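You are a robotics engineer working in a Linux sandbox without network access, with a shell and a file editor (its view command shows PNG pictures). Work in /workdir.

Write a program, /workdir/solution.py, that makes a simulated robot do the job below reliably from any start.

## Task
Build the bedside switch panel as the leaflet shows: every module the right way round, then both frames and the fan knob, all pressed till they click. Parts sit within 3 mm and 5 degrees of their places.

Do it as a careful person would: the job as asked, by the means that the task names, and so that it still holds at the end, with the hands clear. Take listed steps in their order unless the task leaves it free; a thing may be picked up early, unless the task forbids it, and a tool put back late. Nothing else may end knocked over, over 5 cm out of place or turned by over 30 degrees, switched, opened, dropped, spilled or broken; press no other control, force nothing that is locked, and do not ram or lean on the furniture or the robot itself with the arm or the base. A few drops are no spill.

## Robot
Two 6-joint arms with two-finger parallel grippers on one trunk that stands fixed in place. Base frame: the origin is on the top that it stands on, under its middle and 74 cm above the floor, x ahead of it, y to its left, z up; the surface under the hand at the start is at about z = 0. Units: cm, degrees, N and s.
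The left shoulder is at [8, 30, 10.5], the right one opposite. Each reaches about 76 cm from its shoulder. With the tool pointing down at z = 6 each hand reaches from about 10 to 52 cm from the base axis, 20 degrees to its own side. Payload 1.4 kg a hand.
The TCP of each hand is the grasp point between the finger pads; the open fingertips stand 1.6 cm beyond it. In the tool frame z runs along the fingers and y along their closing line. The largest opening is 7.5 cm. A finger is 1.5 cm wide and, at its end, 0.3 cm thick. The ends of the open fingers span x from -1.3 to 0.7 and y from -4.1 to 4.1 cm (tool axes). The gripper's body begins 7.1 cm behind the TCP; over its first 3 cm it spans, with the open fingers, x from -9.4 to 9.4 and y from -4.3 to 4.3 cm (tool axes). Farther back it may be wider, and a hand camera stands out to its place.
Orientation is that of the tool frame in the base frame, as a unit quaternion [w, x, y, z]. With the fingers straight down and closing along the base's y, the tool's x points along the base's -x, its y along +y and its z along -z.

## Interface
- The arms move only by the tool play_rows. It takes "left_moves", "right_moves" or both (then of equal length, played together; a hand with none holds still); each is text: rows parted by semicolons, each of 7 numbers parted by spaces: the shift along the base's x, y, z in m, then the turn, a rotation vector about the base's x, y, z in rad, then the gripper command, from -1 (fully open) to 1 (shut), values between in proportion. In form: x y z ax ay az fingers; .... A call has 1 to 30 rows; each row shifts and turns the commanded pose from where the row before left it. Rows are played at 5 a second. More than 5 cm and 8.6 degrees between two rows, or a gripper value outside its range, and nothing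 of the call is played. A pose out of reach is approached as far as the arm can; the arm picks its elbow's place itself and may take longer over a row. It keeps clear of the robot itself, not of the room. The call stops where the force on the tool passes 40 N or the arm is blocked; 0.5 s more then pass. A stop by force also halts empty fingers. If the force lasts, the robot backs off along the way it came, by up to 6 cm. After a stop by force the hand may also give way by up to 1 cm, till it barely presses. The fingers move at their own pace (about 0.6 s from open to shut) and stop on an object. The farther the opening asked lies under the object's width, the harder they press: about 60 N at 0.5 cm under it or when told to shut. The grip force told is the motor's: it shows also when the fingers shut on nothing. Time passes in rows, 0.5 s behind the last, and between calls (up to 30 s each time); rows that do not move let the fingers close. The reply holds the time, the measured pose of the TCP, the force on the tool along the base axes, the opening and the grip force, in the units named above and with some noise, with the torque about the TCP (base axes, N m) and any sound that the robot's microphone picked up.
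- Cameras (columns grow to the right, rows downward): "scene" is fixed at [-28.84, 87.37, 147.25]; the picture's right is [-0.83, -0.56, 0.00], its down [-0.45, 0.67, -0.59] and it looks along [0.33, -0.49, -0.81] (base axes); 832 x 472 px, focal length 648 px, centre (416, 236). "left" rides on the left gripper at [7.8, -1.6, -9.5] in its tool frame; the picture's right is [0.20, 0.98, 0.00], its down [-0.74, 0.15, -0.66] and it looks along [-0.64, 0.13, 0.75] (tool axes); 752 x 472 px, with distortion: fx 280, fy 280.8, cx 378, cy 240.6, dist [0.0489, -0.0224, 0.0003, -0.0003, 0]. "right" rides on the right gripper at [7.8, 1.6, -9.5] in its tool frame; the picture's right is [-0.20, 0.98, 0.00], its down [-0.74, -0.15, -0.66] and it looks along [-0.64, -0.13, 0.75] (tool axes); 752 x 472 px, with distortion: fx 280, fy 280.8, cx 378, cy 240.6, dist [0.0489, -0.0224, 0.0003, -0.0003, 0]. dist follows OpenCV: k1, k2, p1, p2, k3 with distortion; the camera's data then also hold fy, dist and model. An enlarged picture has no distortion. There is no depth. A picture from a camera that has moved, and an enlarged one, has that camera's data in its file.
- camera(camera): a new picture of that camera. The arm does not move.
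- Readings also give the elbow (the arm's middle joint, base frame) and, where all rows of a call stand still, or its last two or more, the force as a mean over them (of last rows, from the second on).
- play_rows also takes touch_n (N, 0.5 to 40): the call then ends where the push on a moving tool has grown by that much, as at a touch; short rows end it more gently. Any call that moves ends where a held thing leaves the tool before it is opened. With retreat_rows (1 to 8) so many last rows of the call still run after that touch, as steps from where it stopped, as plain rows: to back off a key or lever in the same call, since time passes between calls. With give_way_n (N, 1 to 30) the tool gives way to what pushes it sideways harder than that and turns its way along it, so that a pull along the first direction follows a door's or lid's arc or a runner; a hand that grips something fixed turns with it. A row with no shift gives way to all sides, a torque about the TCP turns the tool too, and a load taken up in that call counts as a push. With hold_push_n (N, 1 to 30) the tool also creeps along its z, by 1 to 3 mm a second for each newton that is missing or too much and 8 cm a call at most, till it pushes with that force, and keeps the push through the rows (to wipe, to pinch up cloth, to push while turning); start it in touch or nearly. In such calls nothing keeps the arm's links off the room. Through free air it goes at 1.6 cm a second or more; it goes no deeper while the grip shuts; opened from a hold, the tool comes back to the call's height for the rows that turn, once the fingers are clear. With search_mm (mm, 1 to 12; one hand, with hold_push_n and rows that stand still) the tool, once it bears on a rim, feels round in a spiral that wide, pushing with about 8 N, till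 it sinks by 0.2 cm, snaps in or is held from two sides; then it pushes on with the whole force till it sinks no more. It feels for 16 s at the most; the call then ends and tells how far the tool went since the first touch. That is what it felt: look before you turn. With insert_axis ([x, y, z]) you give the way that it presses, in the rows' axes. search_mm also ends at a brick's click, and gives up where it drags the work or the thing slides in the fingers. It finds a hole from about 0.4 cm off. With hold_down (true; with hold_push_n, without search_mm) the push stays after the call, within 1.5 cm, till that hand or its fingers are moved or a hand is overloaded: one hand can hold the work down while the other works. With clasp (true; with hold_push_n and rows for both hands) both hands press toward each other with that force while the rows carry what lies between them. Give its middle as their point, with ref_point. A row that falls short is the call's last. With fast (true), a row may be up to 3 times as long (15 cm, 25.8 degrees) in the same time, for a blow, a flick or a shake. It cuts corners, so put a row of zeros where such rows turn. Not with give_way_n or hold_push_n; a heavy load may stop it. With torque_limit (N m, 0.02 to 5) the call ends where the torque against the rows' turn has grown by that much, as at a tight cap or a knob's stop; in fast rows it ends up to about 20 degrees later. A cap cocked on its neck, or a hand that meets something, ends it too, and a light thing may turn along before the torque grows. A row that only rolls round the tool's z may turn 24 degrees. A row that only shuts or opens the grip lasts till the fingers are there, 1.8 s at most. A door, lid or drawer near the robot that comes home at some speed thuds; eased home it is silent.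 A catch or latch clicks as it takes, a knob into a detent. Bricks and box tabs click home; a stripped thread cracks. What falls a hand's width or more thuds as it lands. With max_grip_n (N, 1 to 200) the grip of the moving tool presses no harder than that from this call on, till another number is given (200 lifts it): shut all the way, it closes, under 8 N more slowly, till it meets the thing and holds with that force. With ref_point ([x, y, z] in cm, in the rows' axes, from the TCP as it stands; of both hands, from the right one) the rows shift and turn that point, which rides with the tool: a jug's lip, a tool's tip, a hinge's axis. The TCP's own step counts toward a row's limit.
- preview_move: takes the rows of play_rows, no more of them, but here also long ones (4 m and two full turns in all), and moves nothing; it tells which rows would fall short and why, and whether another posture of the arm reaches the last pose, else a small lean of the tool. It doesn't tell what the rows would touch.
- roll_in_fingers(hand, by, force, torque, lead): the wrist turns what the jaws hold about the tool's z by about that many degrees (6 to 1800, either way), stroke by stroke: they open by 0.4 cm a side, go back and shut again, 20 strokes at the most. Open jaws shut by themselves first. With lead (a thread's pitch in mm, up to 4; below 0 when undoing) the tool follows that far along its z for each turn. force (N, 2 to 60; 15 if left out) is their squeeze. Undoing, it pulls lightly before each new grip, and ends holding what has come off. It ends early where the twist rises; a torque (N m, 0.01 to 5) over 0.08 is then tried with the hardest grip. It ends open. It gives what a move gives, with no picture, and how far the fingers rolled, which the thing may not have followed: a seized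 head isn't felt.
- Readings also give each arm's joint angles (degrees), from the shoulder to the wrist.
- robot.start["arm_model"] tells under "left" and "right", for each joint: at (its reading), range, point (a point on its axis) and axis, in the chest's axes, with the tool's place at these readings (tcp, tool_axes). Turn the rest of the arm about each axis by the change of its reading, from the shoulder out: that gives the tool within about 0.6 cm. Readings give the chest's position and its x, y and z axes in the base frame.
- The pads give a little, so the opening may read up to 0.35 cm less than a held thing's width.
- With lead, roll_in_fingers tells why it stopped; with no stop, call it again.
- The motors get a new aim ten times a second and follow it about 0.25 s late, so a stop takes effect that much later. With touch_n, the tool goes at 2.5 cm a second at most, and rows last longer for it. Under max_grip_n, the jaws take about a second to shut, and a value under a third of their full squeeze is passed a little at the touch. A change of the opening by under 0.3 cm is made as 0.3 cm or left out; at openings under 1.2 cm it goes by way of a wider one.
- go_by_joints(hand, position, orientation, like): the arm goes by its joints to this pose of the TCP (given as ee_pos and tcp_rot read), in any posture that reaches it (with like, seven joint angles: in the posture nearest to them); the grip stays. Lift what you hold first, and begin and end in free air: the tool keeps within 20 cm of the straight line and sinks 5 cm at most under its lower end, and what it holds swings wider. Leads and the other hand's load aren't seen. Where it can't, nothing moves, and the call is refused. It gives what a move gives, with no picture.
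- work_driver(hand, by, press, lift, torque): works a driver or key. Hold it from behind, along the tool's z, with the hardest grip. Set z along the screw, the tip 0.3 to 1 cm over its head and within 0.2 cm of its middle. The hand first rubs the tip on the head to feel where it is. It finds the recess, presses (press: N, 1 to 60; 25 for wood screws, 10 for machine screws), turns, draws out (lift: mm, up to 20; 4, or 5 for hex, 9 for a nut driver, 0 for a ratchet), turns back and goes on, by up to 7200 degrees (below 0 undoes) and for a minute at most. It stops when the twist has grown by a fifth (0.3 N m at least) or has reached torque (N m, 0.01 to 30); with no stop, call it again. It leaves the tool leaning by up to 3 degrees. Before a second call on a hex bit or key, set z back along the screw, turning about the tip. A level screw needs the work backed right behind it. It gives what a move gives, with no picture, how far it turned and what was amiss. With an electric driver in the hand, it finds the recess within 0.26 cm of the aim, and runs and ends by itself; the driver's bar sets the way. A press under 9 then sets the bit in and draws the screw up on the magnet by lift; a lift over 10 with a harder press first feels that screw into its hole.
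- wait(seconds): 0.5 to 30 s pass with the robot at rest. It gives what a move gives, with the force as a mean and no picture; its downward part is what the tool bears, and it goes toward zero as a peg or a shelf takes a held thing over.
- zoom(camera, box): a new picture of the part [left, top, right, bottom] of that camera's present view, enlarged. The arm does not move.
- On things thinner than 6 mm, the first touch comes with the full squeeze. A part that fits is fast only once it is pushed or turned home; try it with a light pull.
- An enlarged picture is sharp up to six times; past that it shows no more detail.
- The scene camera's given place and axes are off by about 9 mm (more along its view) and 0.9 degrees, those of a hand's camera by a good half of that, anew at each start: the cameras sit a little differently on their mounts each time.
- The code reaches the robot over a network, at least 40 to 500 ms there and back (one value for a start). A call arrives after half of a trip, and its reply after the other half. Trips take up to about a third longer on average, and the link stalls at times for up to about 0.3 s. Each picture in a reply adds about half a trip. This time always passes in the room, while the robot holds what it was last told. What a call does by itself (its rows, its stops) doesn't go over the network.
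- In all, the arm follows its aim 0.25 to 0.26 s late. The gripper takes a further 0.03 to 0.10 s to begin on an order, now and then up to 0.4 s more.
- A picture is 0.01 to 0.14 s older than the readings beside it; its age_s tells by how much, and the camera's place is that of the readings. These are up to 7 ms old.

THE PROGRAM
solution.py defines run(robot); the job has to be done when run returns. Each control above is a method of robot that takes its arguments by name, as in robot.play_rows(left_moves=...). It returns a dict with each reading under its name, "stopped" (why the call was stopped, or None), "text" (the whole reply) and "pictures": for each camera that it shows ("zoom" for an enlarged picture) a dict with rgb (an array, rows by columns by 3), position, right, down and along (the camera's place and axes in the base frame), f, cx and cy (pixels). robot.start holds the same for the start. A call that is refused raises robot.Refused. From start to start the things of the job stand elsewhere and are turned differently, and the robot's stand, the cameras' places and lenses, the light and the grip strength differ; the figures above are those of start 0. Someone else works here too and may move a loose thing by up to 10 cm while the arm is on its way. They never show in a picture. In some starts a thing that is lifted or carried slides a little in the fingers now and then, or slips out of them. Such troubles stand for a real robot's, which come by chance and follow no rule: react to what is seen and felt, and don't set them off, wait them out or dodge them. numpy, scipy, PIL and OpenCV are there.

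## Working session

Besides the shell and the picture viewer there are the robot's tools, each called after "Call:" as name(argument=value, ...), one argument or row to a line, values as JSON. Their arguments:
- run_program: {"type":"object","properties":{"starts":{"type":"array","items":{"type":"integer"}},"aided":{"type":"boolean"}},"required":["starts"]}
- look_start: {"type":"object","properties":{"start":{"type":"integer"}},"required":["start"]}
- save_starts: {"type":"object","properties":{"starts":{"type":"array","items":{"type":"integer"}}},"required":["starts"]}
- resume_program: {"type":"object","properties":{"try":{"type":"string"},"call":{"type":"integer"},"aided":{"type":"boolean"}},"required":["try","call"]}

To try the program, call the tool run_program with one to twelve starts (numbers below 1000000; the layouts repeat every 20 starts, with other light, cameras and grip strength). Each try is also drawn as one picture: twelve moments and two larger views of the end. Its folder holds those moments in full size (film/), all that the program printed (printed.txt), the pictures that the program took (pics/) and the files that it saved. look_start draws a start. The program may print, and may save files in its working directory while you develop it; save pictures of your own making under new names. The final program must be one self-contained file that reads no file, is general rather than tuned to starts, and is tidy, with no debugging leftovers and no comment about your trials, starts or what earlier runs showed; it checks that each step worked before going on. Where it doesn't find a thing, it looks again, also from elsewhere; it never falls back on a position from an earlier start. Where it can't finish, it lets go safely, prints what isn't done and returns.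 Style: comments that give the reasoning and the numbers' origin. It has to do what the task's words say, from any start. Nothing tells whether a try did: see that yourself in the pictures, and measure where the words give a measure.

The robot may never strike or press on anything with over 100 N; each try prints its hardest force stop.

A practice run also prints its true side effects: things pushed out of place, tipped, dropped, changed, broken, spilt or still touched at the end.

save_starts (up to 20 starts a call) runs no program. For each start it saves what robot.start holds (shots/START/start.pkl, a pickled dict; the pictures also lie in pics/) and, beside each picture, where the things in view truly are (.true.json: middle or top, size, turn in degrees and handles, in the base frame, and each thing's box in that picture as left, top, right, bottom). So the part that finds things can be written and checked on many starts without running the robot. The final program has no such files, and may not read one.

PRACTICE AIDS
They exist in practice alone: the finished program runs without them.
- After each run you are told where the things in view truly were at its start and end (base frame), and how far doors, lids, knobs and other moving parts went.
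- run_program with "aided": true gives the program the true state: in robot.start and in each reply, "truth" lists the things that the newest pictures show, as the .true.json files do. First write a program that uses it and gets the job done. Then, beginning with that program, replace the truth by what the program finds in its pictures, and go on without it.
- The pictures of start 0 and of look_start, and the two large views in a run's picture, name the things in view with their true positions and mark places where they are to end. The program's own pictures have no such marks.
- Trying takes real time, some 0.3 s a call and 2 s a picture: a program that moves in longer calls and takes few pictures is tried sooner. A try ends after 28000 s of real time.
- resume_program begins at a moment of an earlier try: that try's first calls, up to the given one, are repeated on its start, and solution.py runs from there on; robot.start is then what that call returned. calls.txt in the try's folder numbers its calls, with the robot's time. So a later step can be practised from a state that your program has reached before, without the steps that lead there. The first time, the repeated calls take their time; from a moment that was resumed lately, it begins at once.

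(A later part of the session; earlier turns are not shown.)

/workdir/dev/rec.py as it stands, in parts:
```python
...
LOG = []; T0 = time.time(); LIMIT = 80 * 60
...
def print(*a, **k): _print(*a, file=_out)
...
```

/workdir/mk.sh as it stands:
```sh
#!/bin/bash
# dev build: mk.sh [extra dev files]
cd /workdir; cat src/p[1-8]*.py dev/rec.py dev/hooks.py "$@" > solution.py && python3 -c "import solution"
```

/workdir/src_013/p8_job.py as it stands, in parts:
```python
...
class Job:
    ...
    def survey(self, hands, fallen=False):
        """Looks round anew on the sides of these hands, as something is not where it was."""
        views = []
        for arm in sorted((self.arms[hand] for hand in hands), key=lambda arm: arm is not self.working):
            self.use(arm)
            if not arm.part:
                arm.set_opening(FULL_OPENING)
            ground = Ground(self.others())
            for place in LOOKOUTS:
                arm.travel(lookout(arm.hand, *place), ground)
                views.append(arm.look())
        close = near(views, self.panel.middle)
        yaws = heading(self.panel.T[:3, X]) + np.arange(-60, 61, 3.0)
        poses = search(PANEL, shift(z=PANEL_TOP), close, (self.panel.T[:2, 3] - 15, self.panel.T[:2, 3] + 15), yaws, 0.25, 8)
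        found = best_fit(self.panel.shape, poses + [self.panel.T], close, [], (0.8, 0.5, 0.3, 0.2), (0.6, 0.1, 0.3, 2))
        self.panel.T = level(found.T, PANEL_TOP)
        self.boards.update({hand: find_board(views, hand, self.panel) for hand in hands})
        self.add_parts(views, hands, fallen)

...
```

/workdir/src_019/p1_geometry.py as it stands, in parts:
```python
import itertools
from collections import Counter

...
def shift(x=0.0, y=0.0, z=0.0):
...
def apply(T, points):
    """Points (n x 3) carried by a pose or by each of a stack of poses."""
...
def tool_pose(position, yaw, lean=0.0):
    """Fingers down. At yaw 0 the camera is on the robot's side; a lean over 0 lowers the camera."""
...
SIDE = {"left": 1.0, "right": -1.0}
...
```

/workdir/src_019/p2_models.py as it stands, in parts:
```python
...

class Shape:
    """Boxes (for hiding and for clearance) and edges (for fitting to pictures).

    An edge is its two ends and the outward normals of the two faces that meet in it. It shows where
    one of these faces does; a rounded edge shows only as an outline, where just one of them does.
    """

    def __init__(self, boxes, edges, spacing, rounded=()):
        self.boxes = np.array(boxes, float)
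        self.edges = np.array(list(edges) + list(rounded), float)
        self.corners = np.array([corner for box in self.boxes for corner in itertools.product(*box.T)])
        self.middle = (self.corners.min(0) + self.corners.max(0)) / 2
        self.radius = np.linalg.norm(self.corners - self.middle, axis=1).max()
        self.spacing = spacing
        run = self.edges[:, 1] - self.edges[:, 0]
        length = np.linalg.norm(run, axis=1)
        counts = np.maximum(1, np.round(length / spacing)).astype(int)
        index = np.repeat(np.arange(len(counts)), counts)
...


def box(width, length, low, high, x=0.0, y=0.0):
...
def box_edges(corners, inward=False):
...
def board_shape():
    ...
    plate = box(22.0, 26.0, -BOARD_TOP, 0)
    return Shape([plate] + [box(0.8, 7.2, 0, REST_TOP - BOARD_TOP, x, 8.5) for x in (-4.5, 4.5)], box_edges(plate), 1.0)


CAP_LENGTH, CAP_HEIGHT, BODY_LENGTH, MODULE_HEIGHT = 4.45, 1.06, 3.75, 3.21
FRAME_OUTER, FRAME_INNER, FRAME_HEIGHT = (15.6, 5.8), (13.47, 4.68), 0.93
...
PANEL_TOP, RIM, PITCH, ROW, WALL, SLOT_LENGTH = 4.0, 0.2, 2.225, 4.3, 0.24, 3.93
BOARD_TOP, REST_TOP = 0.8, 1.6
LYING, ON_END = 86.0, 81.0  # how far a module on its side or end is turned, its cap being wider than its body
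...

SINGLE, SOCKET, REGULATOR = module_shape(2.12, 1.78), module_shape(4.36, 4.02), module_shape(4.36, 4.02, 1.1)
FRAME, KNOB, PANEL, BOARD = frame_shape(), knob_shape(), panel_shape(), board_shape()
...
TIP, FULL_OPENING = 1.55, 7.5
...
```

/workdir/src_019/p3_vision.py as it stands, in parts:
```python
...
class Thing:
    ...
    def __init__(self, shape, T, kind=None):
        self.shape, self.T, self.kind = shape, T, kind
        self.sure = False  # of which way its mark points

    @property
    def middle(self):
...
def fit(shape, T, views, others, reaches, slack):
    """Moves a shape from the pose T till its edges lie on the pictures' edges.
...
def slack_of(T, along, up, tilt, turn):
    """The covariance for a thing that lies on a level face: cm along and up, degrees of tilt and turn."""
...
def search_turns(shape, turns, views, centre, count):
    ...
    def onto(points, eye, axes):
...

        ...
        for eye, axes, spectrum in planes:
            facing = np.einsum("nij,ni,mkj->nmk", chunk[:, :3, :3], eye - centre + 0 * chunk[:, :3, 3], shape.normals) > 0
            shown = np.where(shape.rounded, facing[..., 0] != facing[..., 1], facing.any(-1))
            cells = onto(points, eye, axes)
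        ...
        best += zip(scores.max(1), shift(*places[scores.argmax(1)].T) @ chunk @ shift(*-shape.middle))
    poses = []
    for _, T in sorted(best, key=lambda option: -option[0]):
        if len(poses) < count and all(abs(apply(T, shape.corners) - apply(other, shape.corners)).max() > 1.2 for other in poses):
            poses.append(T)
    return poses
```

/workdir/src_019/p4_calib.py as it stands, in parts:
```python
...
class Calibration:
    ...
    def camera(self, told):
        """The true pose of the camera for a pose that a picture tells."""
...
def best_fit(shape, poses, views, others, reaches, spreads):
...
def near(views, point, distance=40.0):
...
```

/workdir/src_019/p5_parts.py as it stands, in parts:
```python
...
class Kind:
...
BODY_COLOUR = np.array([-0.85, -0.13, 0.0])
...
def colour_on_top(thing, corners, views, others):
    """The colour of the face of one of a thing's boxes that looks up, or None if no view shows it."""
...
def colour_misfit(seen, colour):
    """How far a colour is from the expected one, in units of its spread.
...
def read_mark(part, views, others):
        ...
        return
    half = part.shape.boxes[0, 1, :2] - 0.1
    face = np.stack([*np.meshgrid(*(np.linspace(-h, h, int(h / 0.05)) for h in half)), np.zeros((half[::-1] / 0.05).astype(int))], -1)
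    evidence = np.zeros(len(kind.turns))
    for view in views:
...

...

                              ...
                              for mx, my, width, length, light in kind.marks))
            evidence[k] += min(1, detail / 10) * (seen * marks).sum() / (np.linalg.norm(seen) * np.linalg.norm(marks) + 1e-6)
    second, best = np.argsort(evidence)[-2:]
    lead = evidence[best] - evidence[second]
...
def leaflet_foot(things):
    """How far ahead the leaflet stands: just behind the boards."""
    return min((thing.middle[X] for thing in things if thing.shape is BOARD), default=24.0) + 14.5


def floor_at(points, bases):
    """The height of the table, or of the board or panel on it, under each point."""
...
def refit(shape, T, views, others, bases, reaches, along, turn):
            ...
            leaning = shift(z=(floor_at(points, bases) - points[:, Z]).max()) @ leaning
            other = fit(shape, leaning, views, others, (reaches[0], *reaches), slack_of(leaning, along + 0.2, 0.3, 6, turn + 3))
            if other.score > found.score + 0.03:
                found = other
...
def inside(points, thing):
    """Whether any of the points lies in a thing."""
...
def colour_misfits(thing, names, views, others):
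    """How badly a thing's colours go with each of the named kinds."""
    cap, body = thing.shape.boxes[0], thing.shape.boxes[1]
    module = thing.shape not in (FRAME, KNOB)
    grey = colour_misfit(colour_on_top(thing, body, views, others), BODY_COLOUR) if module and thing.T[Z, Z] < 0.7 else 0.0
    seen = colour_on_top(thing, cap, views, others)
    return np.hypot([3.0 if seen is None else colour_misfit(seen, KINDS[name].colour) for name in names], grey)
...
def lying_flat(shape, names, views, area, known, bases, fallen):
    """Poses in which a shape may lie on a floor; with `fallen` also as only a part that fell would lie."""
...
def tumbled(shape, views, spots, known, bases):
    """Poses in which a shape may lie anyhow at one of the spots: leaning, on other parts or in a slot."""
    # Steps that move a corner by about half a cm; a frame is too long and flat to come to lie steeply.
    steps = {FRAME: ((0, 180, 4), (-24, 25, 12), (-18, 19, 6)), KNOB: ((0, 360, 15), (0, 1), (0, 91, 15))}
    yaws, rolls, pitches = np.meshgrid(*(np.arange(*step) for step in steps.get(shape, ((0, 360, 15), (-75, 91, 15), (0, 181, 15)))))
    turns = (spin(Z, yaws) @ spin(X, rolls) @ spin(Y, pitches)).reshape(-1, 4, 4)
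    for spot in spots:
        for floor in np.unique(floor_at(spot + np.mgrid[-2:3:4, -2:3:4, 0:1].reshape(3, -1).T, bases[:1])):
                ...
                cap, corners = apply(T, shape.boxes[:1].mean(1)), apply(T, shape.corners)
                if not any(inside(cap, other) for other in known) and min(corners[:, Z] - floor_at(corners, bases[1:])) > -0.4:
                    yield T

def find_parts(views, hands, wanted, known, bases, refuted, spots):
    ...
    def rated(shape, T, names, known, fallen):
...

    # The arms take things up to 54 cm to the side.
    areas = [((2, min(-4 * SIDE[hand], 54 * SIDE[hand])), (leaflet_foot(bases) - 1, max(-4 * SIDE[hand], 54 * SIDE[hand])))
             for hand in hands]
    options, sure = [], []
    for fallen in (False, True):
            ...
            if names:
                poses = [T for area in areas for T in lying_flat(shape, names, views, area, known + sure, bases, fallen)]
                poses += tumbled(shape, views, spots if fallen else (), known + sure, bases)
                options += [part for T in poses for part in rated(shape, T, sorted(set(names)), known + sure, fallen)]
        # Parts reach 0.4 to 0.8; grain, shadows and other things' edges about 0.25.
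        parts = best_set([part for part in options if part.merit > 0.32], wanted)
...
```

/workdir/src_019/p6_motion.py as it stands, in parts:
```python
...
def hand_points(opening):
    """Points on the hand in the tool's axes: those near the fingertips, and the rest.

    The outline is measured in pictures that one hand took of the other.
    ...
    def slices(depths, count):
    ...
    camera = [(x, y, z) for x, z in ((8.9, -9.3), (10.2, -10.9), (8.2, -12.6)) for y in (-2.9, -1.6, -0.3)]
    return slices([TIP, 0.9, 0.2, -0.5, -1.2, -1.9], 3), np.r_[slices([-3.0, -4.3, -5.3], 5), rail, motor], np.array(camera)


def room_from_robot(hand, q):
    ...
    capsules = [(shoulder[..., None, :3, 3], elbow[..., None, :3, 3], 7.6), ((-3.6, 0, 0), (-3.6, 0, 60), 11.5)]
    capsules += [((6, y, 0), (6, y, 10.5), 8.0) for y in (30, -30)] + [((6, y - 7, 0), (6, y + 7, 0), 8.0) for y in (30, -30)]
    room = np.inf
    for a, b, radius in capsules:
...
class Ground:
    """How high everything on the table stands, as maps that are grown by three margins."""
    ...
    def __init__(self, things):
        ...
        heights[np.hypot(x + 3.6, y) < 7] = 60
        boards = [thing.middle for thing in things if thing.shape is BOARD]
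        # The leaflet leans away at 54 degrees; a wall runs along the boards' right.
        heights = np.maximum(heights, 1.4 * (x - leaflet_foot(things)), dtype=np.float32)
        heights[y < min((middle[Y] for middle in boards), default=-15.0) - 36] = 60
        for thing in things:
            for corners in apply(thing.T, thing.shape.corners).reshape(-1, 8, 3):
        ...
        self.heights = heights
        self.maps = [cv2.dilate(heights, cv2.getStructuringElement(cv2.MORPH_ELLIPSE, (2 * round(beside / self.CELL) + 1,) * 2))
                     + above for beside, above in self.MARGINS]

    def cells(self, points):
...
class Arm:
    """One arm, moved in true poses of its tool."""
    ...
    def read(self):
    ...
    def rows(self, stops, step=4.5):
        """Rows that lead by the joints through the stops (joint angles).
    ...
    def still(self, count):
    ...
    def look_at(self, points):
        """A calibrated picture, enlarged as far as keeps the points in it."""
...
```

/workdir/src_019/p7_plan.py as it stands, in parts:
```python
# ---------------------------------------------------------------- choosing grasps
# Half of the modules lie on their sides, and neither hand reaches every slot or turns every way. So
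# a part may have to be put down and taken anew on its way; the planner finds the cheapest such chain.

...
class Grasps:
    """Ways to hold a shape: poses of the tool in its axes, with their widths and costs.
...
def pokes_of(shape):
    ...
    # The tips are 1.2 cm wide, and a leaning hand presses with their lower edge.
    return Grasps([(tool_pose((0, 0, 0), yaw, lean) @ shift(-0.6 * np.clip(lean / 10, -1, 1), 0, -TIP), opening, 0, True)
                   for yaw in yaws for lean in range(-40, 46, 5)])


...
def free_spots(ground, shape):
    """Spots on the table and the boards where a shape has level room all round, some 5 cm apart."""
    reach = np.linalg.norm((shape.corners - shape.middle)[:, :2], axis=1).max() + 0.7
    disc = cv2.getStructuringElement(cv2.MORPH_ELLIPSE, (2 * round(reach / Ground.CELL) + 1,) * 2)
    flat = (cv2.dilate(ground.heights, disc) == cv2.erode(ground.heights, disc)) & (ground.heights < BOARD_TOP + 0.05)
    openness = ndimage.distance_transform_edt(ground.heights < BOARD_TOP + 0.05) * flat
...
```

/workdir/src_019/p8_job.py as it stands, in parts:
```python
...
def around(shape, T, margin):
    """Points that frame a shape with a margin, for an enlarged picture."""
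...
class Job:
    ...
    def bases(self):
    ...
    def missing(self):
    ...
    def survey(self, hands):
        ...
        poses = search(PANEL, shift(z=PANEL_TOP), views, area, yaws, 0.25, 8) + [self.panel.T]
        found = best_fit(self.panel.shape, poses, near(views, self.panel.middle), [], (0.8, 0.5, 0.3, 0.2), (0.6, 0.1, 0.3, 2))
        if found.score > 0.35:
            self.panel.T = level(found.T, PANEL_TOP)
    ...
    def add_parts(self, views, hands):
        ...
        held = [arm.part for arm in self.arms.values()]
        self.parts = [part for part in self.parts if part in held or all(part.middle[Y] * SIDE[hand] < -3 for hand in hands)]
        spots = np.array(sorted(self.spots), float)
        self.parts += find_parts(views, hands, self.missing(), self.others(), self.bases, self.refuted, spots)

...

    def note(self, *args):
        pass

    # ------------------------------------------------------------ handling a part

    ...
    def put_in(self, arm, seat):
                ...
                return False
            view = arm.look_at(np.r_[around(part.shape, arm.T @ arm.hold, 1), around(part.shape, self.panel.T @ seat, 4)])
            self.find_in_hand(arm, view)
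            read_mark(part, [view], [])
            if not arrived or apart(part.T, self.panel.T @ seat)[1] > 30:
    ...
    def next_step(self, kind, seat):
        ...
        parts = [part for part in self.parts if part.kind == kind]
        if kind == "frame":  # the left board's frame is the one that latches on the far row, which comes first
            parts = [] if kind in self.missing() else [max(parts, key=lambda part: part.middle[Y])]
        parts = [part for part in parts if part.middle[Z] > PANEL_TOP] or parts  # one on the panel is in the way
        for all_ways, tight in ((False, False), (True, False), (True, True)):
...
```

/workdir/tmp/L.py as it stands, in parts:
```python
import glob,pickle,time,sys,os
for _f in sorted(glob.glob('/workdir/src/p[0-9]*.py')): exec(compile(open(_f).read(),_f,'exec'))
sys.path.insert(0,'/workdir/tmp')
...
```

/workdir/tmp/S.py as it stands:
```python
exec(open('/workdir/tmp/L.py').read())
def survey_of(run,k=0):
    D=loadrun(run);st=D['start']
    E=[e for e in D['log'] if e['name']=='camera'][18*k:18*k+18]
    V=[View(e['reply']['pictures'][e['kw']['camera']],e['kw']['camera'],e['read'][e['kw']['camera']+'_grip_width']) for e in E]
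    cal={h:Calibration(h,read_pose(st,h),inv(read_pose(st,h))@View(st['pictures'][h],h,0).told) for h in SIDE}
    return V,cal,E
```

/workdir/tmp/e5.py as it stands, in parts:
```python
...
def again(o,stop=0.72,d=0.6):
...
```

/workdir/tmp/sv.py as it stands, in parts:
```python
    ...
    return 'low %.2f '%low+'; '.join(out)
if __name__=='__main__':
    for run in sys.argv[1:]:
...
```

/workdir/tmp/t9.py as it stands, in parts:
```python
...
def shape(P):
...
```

```bash
cd /workdir && cat > tmp/edit1.py <<'EOF'
import re
def sub(f, a, b, n=1):
    p='/workdir/src/'+f; s=open(p).read()
    assert s.count(a)==n, (f, a[:60], s.count(a))
    open(p,'w').write(s.replace(a,b))
P1,P2,P3,P4,P5,P6,P7,P8='p1_geometry.py p2_models.py p3_vision.py p4_calib.py p5_parts.py p6_motion.py p7_plan.py p8_job.py'.split()
if __name__=='__main__':
  sub(P1,'import itertools\n','''"""Builds the bedside switch panel.

A module fits its slot with under a millimetre of play, while the arms' readings are some degrees off.
So both hands first look round and calibrate themselves on the panel and the boards, by fitting the
things' shapes to the edges in their pictures. The same pictures tell where each part lies, and how.

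The parts are then fitted in the leaflet's order. Each is looked at closely and taken up, put down and
taken anew if it has to be stood up, turned or handed over, and guided into its seat by one picture that
shows both it and the panel. There it is let go and pressed with the fingertips till its latch is heard.
Whenever something is not where it was, or has left the fingers, the hands look round again.
"""

import itertools
''')
  # p2: sizes first
  s=open('/workdir/src/'+P2).read()
  a=s.index('CAP_LENGTH, CAP_HEIGHT, BODY_LENGTH'); b=s.index('SINGLE, SOCKET, REGULATOR = ')
  block=s[a:b]; s=s[:a]+s[b:]
  s=s.replace('\nclass Shape:','\n'+block+'\nclass Shape:')
  open('/workdir/src/'+P2,'w').write(s)
  sub(P3,'''        self.sure = False  # of which way its mark points
''','''        self.sure = False  # of which way its mark points
        self.merit = 0.0  # how well the pictures bear it out
''')
  sub(P3,'''            facing = np.einsum("nij,ni,mkj->nmk", chunk[:, :3, :3], eye - centre + 0 * chunk[:, :3, 3], shape.normals) > 0
''','''            facing = np.tensordot((eye - centre) @ chunk[:, :3, :3], shape.normals, (1, 2)) > 0
''')
  sub(P3,'''    poses = []
    for _, T in sorted(best, key=lambda option: -option[0]):
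        if len(poses) < count and all(abs(apply(T, shape.corners) - apply(other, shape.corners)).max() > 1.2 for other in poses):
            poses.append(T)
    return poses
''','''    poses = []
    for _, T in sorted(best, key=lambda option: -option[0]):
        # A fit draws in from about a centimetre, so one of several poses that near each other is enough.
        if len(poses) < count and all(abs(apply(T - other, shape.corners)).max() > 1.2 for other in poses):
            poses.append(T)
    return poses
''')
  sub(P5,'''    half = part.shape.boxes[0, 1, :2] - 0.1
    face = np.stack([*np.meshgrid(*(np.linspace(-h, h, int(h / 0.05)) for h in half)), np.zeros((half[::-1] / 0.05).astype(int))], -1)
''','''    xs, ys = np.meshgrid(*(np.linspace(-half, half, int(20 * half)) for half in part.shape.boxes[0, 1, :2] - 0.1))
    face = np.stack([xs, ys, 0 * xs], -1)  # a point to the millimetre
''')
  sub(P5,'''            evidence[k] += min(1, detail / 10) * (seen * marks).sum() / (np.linalg.norm(seen) * np.linalg.norm(marks) + 1e-6)
''','''            likeness = (seen * marks).sum() / (np.linalg.norm(seen) * np.linalg.norm(marks) + 1e-6)
            evidence[k] += min(1, detail / 10) * likeness
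''')
  sub(P5,'''    return min((thing.middle[X] for thing in things if thing.shape is BOARD), default=24.0) + 14.5
''','''    return min(thing.middle[X] for thing in things if thing.shape is BOARD) + 14.5
''')
  sub(P5,'''            other = fit(shape, leaning, views, others, (reaches[0], *reaches), slack_of(leaning, along + 0.2, 0.3, 6, turn + 3))
''','''            slack = slack_of(leaning, along + 0.2, 0.3, 6, turn + 3)
            other = fit(shape, leaning, views, others, (reaches[0], *reaches), slack)
''')
  sub(P5,'''    cap, body = thing.shape.boxes[0], thing.shape.boxes[1]
    module = thing.shape not in (FRAME, KNOB)
    grey = colour_misfit(colour_on_top(thing, body, views, others), BODY_COLOUR) if module and thing.T[Z, Z] < 0.7 else 0.0
''','''    cap, body, grey = *thing.shape.boxes[:2], 0.0
    if thing.shape not in (FRAME, KNOB) and thing.T[Z, Z] < 0.7:  # a module that shows its body
        grey = colour_misfit(colour_on_top(thing, body, views, others), BODY_COLOUR)
''')
  sub(P5,'''    steps = {FRAME: ((0, 180, 4), (-24, 25, 12), (-18, 19, 6)), KNOB: ((0, 360, 15), (0, 1), (0, 91, 15))}
    yaws, rolls, pitches = np.meshgrid(*(np.arange(*step) for step in steps.get(shape, ((0, 360, 15), (-75, 91, 15), (0, 181, 15)))))
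''','''    steps = {FRAME: ((0, 180, 4), (-24, 25, 12), (-18, 19, 6)), KNOB: ((0, 360, 15), (0, 1), (0, 91, 15))}
    steps = steps.get(shape, ((0, 360, 15), (-75, 91, 15), (0, 181, 15)))
    yaws, rolls, pitches = np.meshgrid(*(np.arange(*step) for step in steps))
''')
  sub(P5,'''                if not any(inside(cap, other) for other in known) and min(corners[:, Z] - floor_at(corners, bases[1:])) > -0.4:
''','''                sunk = max(floor_at(corners, bases[1:]) - corners[:, Z])
                if sunk < 0.4 and not any(inside(cap, other) for other in known):
''')
  sub(P5,'''    # The arms take things up to 54 cm to the side.
    areas = [((2, min(-4 * SIDE[hand], 54 * SIDE[hand])), (leaflet_foot(bases) - 1, max(-4 * SIDE[hand], 54 * SIDE[hand])))
             for hand in hands]
''','''    # The arms take things up to 54 cm to the side.
    areas = [np.sort([(2, -4 * SIDE[hand]), (leaflet_foot(bases) - 1, 54 * SIDE[hand])], axis=0) for hand in hands]
''')
  sub(P5,'''                poses = [T for area in areas for T in lying_flat(shape, names, views, area, known + sure, bases, fallen)]
                poses += tumbled(shape, views, spots if fallen else (), known + sure, bases)
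                options += [part for T in poses for part in rated(shape, T, sorted(set(names)), known + sure, fallen)]
''','''                others = known + sure
                poses = [T for area in areas for T in lying_flat(shape, names, views, area, others, bases, fallen)]
                poses += tumbled(shape, views, spots if fallen else (), others, bases)
                options += [part for T in poses for part in rated(shape, T, sorted(set(names)), others, fallen)]
''')
  sub(P6,'''    """Points on the hand in the tool's axes: those near the fingertips, and the rest.
''','''    """Points on the hand in the tool's axes: near the fingertips, on the rest of it, and on the left camera.
''')
  sub(P6,'''    return slices([TIP, 0.9, 0.2, -0.5, -1.2, -1.9], 3), np.r_[slices([-3.0, -4.3, -5.3], 5), rail, motor], np.array(camera)
''','''    tips, roots = slices([TIP, 0.9, 0.2, -0.5, -1.2, -1.9], 3), slices([-3.0, -4.3, -5.3], 5)
    return tips, np.r_[roots, rail, motor], np.array(camera)
''')
  sub(P6,'''    capsules += [((6, y, 0), (6, y, 10.5), 8.0) for y in (30, -30)] + [((6, y - 7, 0), (6, y + 7, 0), 8.0) for y in (30, -30)]
''','''    for y in (30, -30):
        capsules += [((6, y, 0), (6, y, 10.5), 8.0), ((6, y - 7, 0), (6, y + 7, 0), 8.0)]
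''')
  sub(P6,'''        boards = [thing.middle for thing in things if thing.shape is BOARD]
''','')
  sub(P6,'''        heights[y < min((middle[Y] for middle in boards), default=-15.0) - 36] = 60
''','''        heights[y < min(thing.middle[Y] for thing in things if thing.shape is BOARD) - 36] = 60
''')
  sub(P6,'''        self.maps = [cv2.dilate(heights, cv2.getStructuringElement(cv2.MORPH_ELLIPSE, (2 * round(beside / self.CELL) + 1,) * 2))
                     + above for beside, above in self.MARGINS]
''','''        self.maps = [cv2.dilate(heights, self.disc(beside)) + above for beside, above in self.MARGINS]

    def disc(self, radius):
        return cv2.getStructuringElement(cv2.MORPH_ELLIPSE, (2 * round(radius / self.CELL) + 1,) * 2)
''')
  sub(P7,'''    reach = np.linalg.norm((shape.corners - shape.middle)[:, :2], axis=1).max() + 0.7
    disc = cv2.getStructuringElement(cv2.MORPH_ELLIPSE, (2 * round(reach / Ground.CELL) + 1,) * 2)
''','''    disc = ground.disc(np.linalg.norm((shape.corners - shape.middle)[:, :2], axis=1).max() + 0.7)
''')
  sub(P7,'''    return Grasps([(tool_pose((0, 0, 0), yaw, lean) @ shift(-0.6 * np.clip(lean / 10, -1, 1), 0, -TIP), opening, 0, True)
                   for yaw in yaws for lean in range(-40, 46, 5)])
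''','''    poses = [tool_pose((0, 0, 0), yaw, lean) @ shift(-0.6 * np.clip(lean / 10, -1, 1), 0, -TIP)
             for yaw in yaws for lean in range(-40, 46, 5)]
    return Grasps([(T, opening, 0, True) for T in poses])
''')
  sub(P7,'# Half of the modules lie on their sides, and neither hand reaches every slot or turns every way. So\n# a part may','# Modules may lie on their sides, and neither hand reaches every slot or turns every way. So a\n# part may')
  sub(P8,'''        found = best_fit(self.panel.shape, poses, near(views, self.panel.middle), [], (0.8, 0.5, 0.3, 0.2), (0.6, 0.1, 0.3, 2))
''','''        close = near(views, self.panel.middle)
        found = best_fit(self.panel.shape, poses, close, [], (0.8, 0.5, 0.3, 0.2), (0.6, 0.1, 0.3, 2))
''')
  sub(P8,'''        self.parts = [part for part in self.parts if part in held or all(part.middle[Y] * SIDE[hand] < -3 for hand in hands)]
''','''        self.parts = [part for part in self.parts
                      if part in held or all(part.middle[Y] * SIDE[hand] < -3 for hand in hands)]
''')
  sub(P8,'''            view = arm.look_at(np.r_[around(part.shape, arm.T @ arm.hold, 1), around(part.shape, self.panel.T @ seat, 4)])
''','''            view = arm.look_at(np.r_[around(part.shape, arm.T @ arm.hold, 1),
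                                     around(part.shape, self.panel.T @ seat, 4)])
''')
  sub(P8,'''        if kind == "frame":  # the left board's frame is the one that latches on the far row, which comes first
            parts = [] if kind in self.missing() else [max(parts, key=lambda part: part.middle[Y])]
''','''        if kind == "frame":  # the right board's frame latches only on the near row, which comes last
            rests = (self.boards["right"].T @ shift(y=REST_AHEAD))[:3, 3]
            parts = [] if kind in self.missing() else [max(parts, key=lambda part: np.linalg.norm(part.middle - rests))]
''')
  sub(P2,'BOARD_TOP, REST_TOP = 0.8, 1.6','BOARD_TOP, REST_TOP, REST_AHEAD = 0.8, 1.6, 8.5')
  sub(P2,'''    return Shape([plate] + [box(0.8, 7.2, 0, REST_TOP - BOARD_TOP, x, 8.5) for x in (-4.5, 4.5)], box_edges(plate), 1.0)
''','''    rests = [box(0.8, 7.2, 0, REST_TOP - BOARD_TOP, x, REST_AHEAD) for x in (-4.5, 4.5)]
    return Shape([plate, *rests], box_edges(plate), 1.0)
''')
EOF
python3 tmp/edit1.py && cat > mkfinal.sh <<'EOF'
#!/bin/bash
# final build: the sources without the dev notes
cd /workdir; cat src/p[1-8]*.py | python3 -c "
import sys,re
s=sys.stdin.read()
s=s.replace('    def note(self, *args):\n        pass\n\n','')
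s=re.sub(r'(?m)^ *(self\.note\(|calibrate\.info ).*\n','',s)
sys.stdout.write(s)" > ${1:-solution.py} && python3 -m py_compile ${1:-solution.py} && awk 'length>120 {print FILENAME": "FNR": "length}' ${1:-solution.py}; grep -n "note(" ${1:-solution.py}; wc -l ${1:-solution.py}
EOF
chmod +x mkfinal.sh && ./mkfinal.sh tmp/final_test.py && sed -n 1,30p src/p2_models.py && cat tmp/L.py | head -40
```

```text
1939 tmp/final_test.py


# ---------------------------------------------------------------- shapes of the things
# Sizes in cm, measured by fitting these shapes to close pictures. Every shape has its origin in
# the middle of its top face, z out of that face and y the way its mark has to point.

CAP_LENGTH, CAP_HEIGHT, BODY_LENGTH, MODULE_HEIGHT = 4.45, 1.06, 3.75, 3.21
FRAME_OUTER, FRAME_INNER, FRAME_HEIGHT = (15.6, 5.8), (13.47, 4.68), 0.93
KNOB_RADIUS, KNOB_HEIGHT, KNOB_CHAMFER = 1.4, 1.8, 0.15
PANEL_TOP, RIM, PITCH, ROW, WALL, SLOT_LENGTH = 4.0, 0.2, 2.225, 4.3, 0.24, 3.93
BOARD_TOP, REST_TOP, REST_AHEAD = 0.8, 1.6, 8.5
LYING, ON_END = 86.0, 81.0  # how far a module on its side or end is turned, its cap being wider than its body

# The leaflet's steps 2 to 5, in their order. With the panel's arrow towards the reader: the kind,
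# its place from left to right in pitches, its row (1 is the far one) and how many ways it takes.
# Within a step they are taken so that none has to go in between two others.
SLOTS = [("regulator", 0.0, 1, 2), ("lamp", -1.5, 1, 1), ("lamp", -2.5, 1, 1),
         ("privacy", 1.5, 1, 1), ("lamp", 2.5, 1, 1),
         ("blank", -0.5, -1, 1), ("service", -1.5, -1, 1), ("charger", -2.5, -1, 1),
         ("lamp", 0.5, -1, 1), ("socket", 2.0, -1, 2)]


class Shape:
    """Boxes (for hiding and for clearance) and edges (for fitting to pictures).

    An edge is its two ends and the outward normals of the two faces that meet in it. It shows where
    one of these faces does; a rounded edge shows only as an outline, where just one of them does.
    """

    def __init__(self, boxes, edges, spacing, rounded=()):
import glob,pickle,time,sys,os
for _f in sorted(glob.glob('/workdir/src/p[0-9]*.py')): exec(compile(open(_f).read(),_f,'exec'))
sys.path.insert(0,'/workdir/tmp')
from sheet import sheet
np.set_printoptions(precision=2, suppress=True, linewidth=200)
def draw(view,things,im=None,col=(0,255,0),z=1,others=None):
    if im is None: im=cv2.resize((255*(view.rgb/255.)**0.7).astype('u1'),None,fx=z,fy=z,interpolation=cv2.INTER_CUBIC)
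    for t in things:
        i=edges_in_sight(view,t,[o for o in (things if others is None else others) if o is not t])
        for p in (view.project(apply(t.T,t.shape.points[i]))+.5)*z: cv2.circle(im,(int(p[0]),int(p[1])),1,col,-1)
    return im
STARTS=(0,1,3,7,9,10,13,14,15,16,17,18)
def load(s,run='010'): return pickle.load(open(f'/workdir/runs/{run}_start{s}/log.pkl','rb'))
def read_pose(r,h):
    q=r[h+'_tcp_rot'];return pose(Rotation.from_quat([*q[1:],q[0]]).as_matrix(),r[h+'_ee_pos'])
def mkviews(L,tags=('survey',)):
    V=[]
    for e in L:
        if e['tag'] in tags:
            v=View(e['pic'],e['cam'],e['read'][e['cam']+'_grip_width']);v.truth=e['truth'];v.tag=e['tag'];v.read=e['read'];V.append(v)
    return V
def mkcal(L):
    return {h:Calibration(h,tool_pose((39.8,29.7*SIDE[h],11.5),0),inv(read_pose(e['read'],h))@View(e['pic'],h,0).told) for h in SIDE for e in [[e for e in L if e['cam']==h][0]]}
def setup(s,tags=('survey',)):
    L=load(s);V=mkviews(L,tags);C,M=pickle.load(open('/workdir/tmp/cal.pkl','rb'))[s]
    cal=mkcal(L)
    for h in SIDE: cal[h].finger_seat=C[h][0];cal[h].set_errors(e12(C[h][1]))
    for h in SIDE: cal[h].find_tone([v for v in mkviews(L) if v.hand==h])
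    for v in V: v.white=cal[v.hand].white;v.mask_fingers(cal[v.hand].seat);v.T=cal[v.hand].camera(v.told)
    return V,cal,[Thing(sh,T,k) for sh,T,k in zip((PANEL,BOARD,BOARD),M,('panel','board','board'))]
def use(n): exec(open(f'/workdir/tmp/{n}.py').read().split('\nif __name__')[0],globals())

def loadrun(run):
    from PIL import Image
    D=pickle.load(open(f'/workdir/runs/{run}/log.pkl','rb'))
    class P(dict):
        def __missing__(s,k):
            if k=='rgb': return np.array(Image.open(s['file']).convert('RGB'))
            raise KeyError(k)
    files={}
```

```bash
cd /workdir && cat > dev/drop.py <<'EOF'


# ---- dev: drops on purpose, to test the recovery
LIMIT = 150 * 60
DROP = dict(plan=None, f=None)
def drop_plan(job):
    rng = np.random.default_rng(int(abs(job.link.robot.start["left_ee_pos"][0] * 1e4 + job.link.robot.start["right_ee_pos"][1] * 1e6)) + SEED)
    seats = [*rng.choice(10, 2, replace=False), rng.choice([10, 11]), 12]
    seats = [s for s in seats if s < 10 or rng.random() < 0.6]
    DROP["plan"] = {int(s): min(1.0, rng.uniform(0.45, 1.15)) for s in seats}
    print("DROP PLAN", DROP["plan"])
SEED = 0
_put_in = Job.put_in
def put_in(self, arm, seat):
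    if DROP["plan"] is None: drop_plan(self)
    DROP["f"] = DROP["plan"].pop(len(self.fitted), None)
    return _put_in(self, arm, seat)
Job.put_in = put_in
_play = Arm.play
def play(self, rows, **o):
    if DROP["f"] is None or not self.part: return _play(self, rows, **o)
    f, DROP["f"] = DROP["f"], None
    k = max(1, round(f * len(rows)))
    g = 1 - 2 * min(self.width + 1.2, 7.5) / 7.5
    _play(self, rows[:k] + [[0.0] * 6 + [g]] * 2)
    print("DROP #%d" % self.link.robot.n, self.part.kind, "f %.2f" % f, (self.T @ self.hold)[:3, 3])
    DROP["kind"] = self.part.kind
    _play(self, self.still(4))
    return "dropped"
Arm.play = play
NAMES = {'lamp switch':'lamp','fan regulator':'regulator','privacy switch':'privacy','charger module':'charger','service switch':'service','blank module':'blank','socket module':'socket','cover frame':'frame','fan knob':'knob'}
_add2 = Job.add_parts
def add_parts(self, views, hands):
    _add2(self, views, hands)
    if DROP.get("kind"):
        T = {}
        for e in [e for e in LOG if e["name"] == "camera"][-len(views):]:
            for t in e["reply"].get("truth") or []:
                if NAMES.get(t["name"]) == DROP["kind"]: T[tuple(np.round(t["centre"], 1))] = t
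        seated = [(self.panel.T @ s)[:2, 3] for _, s in self.fitted]
        print("    TRUTH", DROP["kind"], [(np.array(c), t["yaw"]) for c, t in T.items() if not any(np.linalg.norm(np.array(c[:2]) - s) < .3 and c[2] < 4.55 for s in seated)].__repr__().replace("array", ""),
              "FOUND", [(p.middle, round(p.merit, 2), round(np.degrees(np.arccos(min(1, p.T[2, 2]))))) for p in self.parts if p.kind == DROP["kind"]].__repr__().replace("array", "").replace("np.float64", ""))
Job.add_parts = add_parts
EOF
export OMP_NUM_THREADS=1; ./mk.sh dev/drop.py; python3 tmp/sv.py 019_start1 019_start12 2>&1 | tail -4 | cut -c1-250; python3 tmp/ps.py 0 3 12 | cut -c1-200; cat tmp/tb.py | head -20
```

```text
019_start1 13 63s low 0.42 off knob 0.42 d0.5 t23/22
019_start12 13 34s low 0.44 
3 13 23 34s 
12 13 23 34s 
# tumbled search on ordinary parts (orientation unknown)
exec(open('/workdir/tmp/sv.py').read().split("\nif __name__")[0])
rng=np.random.default_rng(1)
for run in sys.argv[1:]:
    V,cal,B,truth=prepared(run);out=[];t0=time.time()
    for t in truth:
        kind=[k for k in KINDS if NAME.get(k,k) in t['name']][0];sh=KINDS[kind].shape;sh=SOCKET if sh is REGULATOR else sh
        c=np.array(t['centre'])-[0,0,.5*(kind=='regulator')];spot=c+np.r_[rng.uniform(-2.5,2.5,2),0]
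        R=[(agreement(Thing(sh,T),near(V,c,36),B),np.linalg.norm(Thing(sh,T).middle-c),abs(np.degrees(np.arccos(min(1,T[2,2])))-t['tilt']),k) for k,T in enumerate(tumbled(sh,V,[spot],B,B))]
        good=[r for r in R if r[1]<.8 and r[2]<8];bad=[r for r in R if r not in good]
        out.append('%s %s/%.2f'%(kind[:3],'%.2f@%d'%(max(good)[0],min(g[3] for g in good)) if good else 'MISS',max(bad,default=[0])[0]))
    print(run,'%.0fs'%(time.time()-t0),' '.join(out),flush=True)
```

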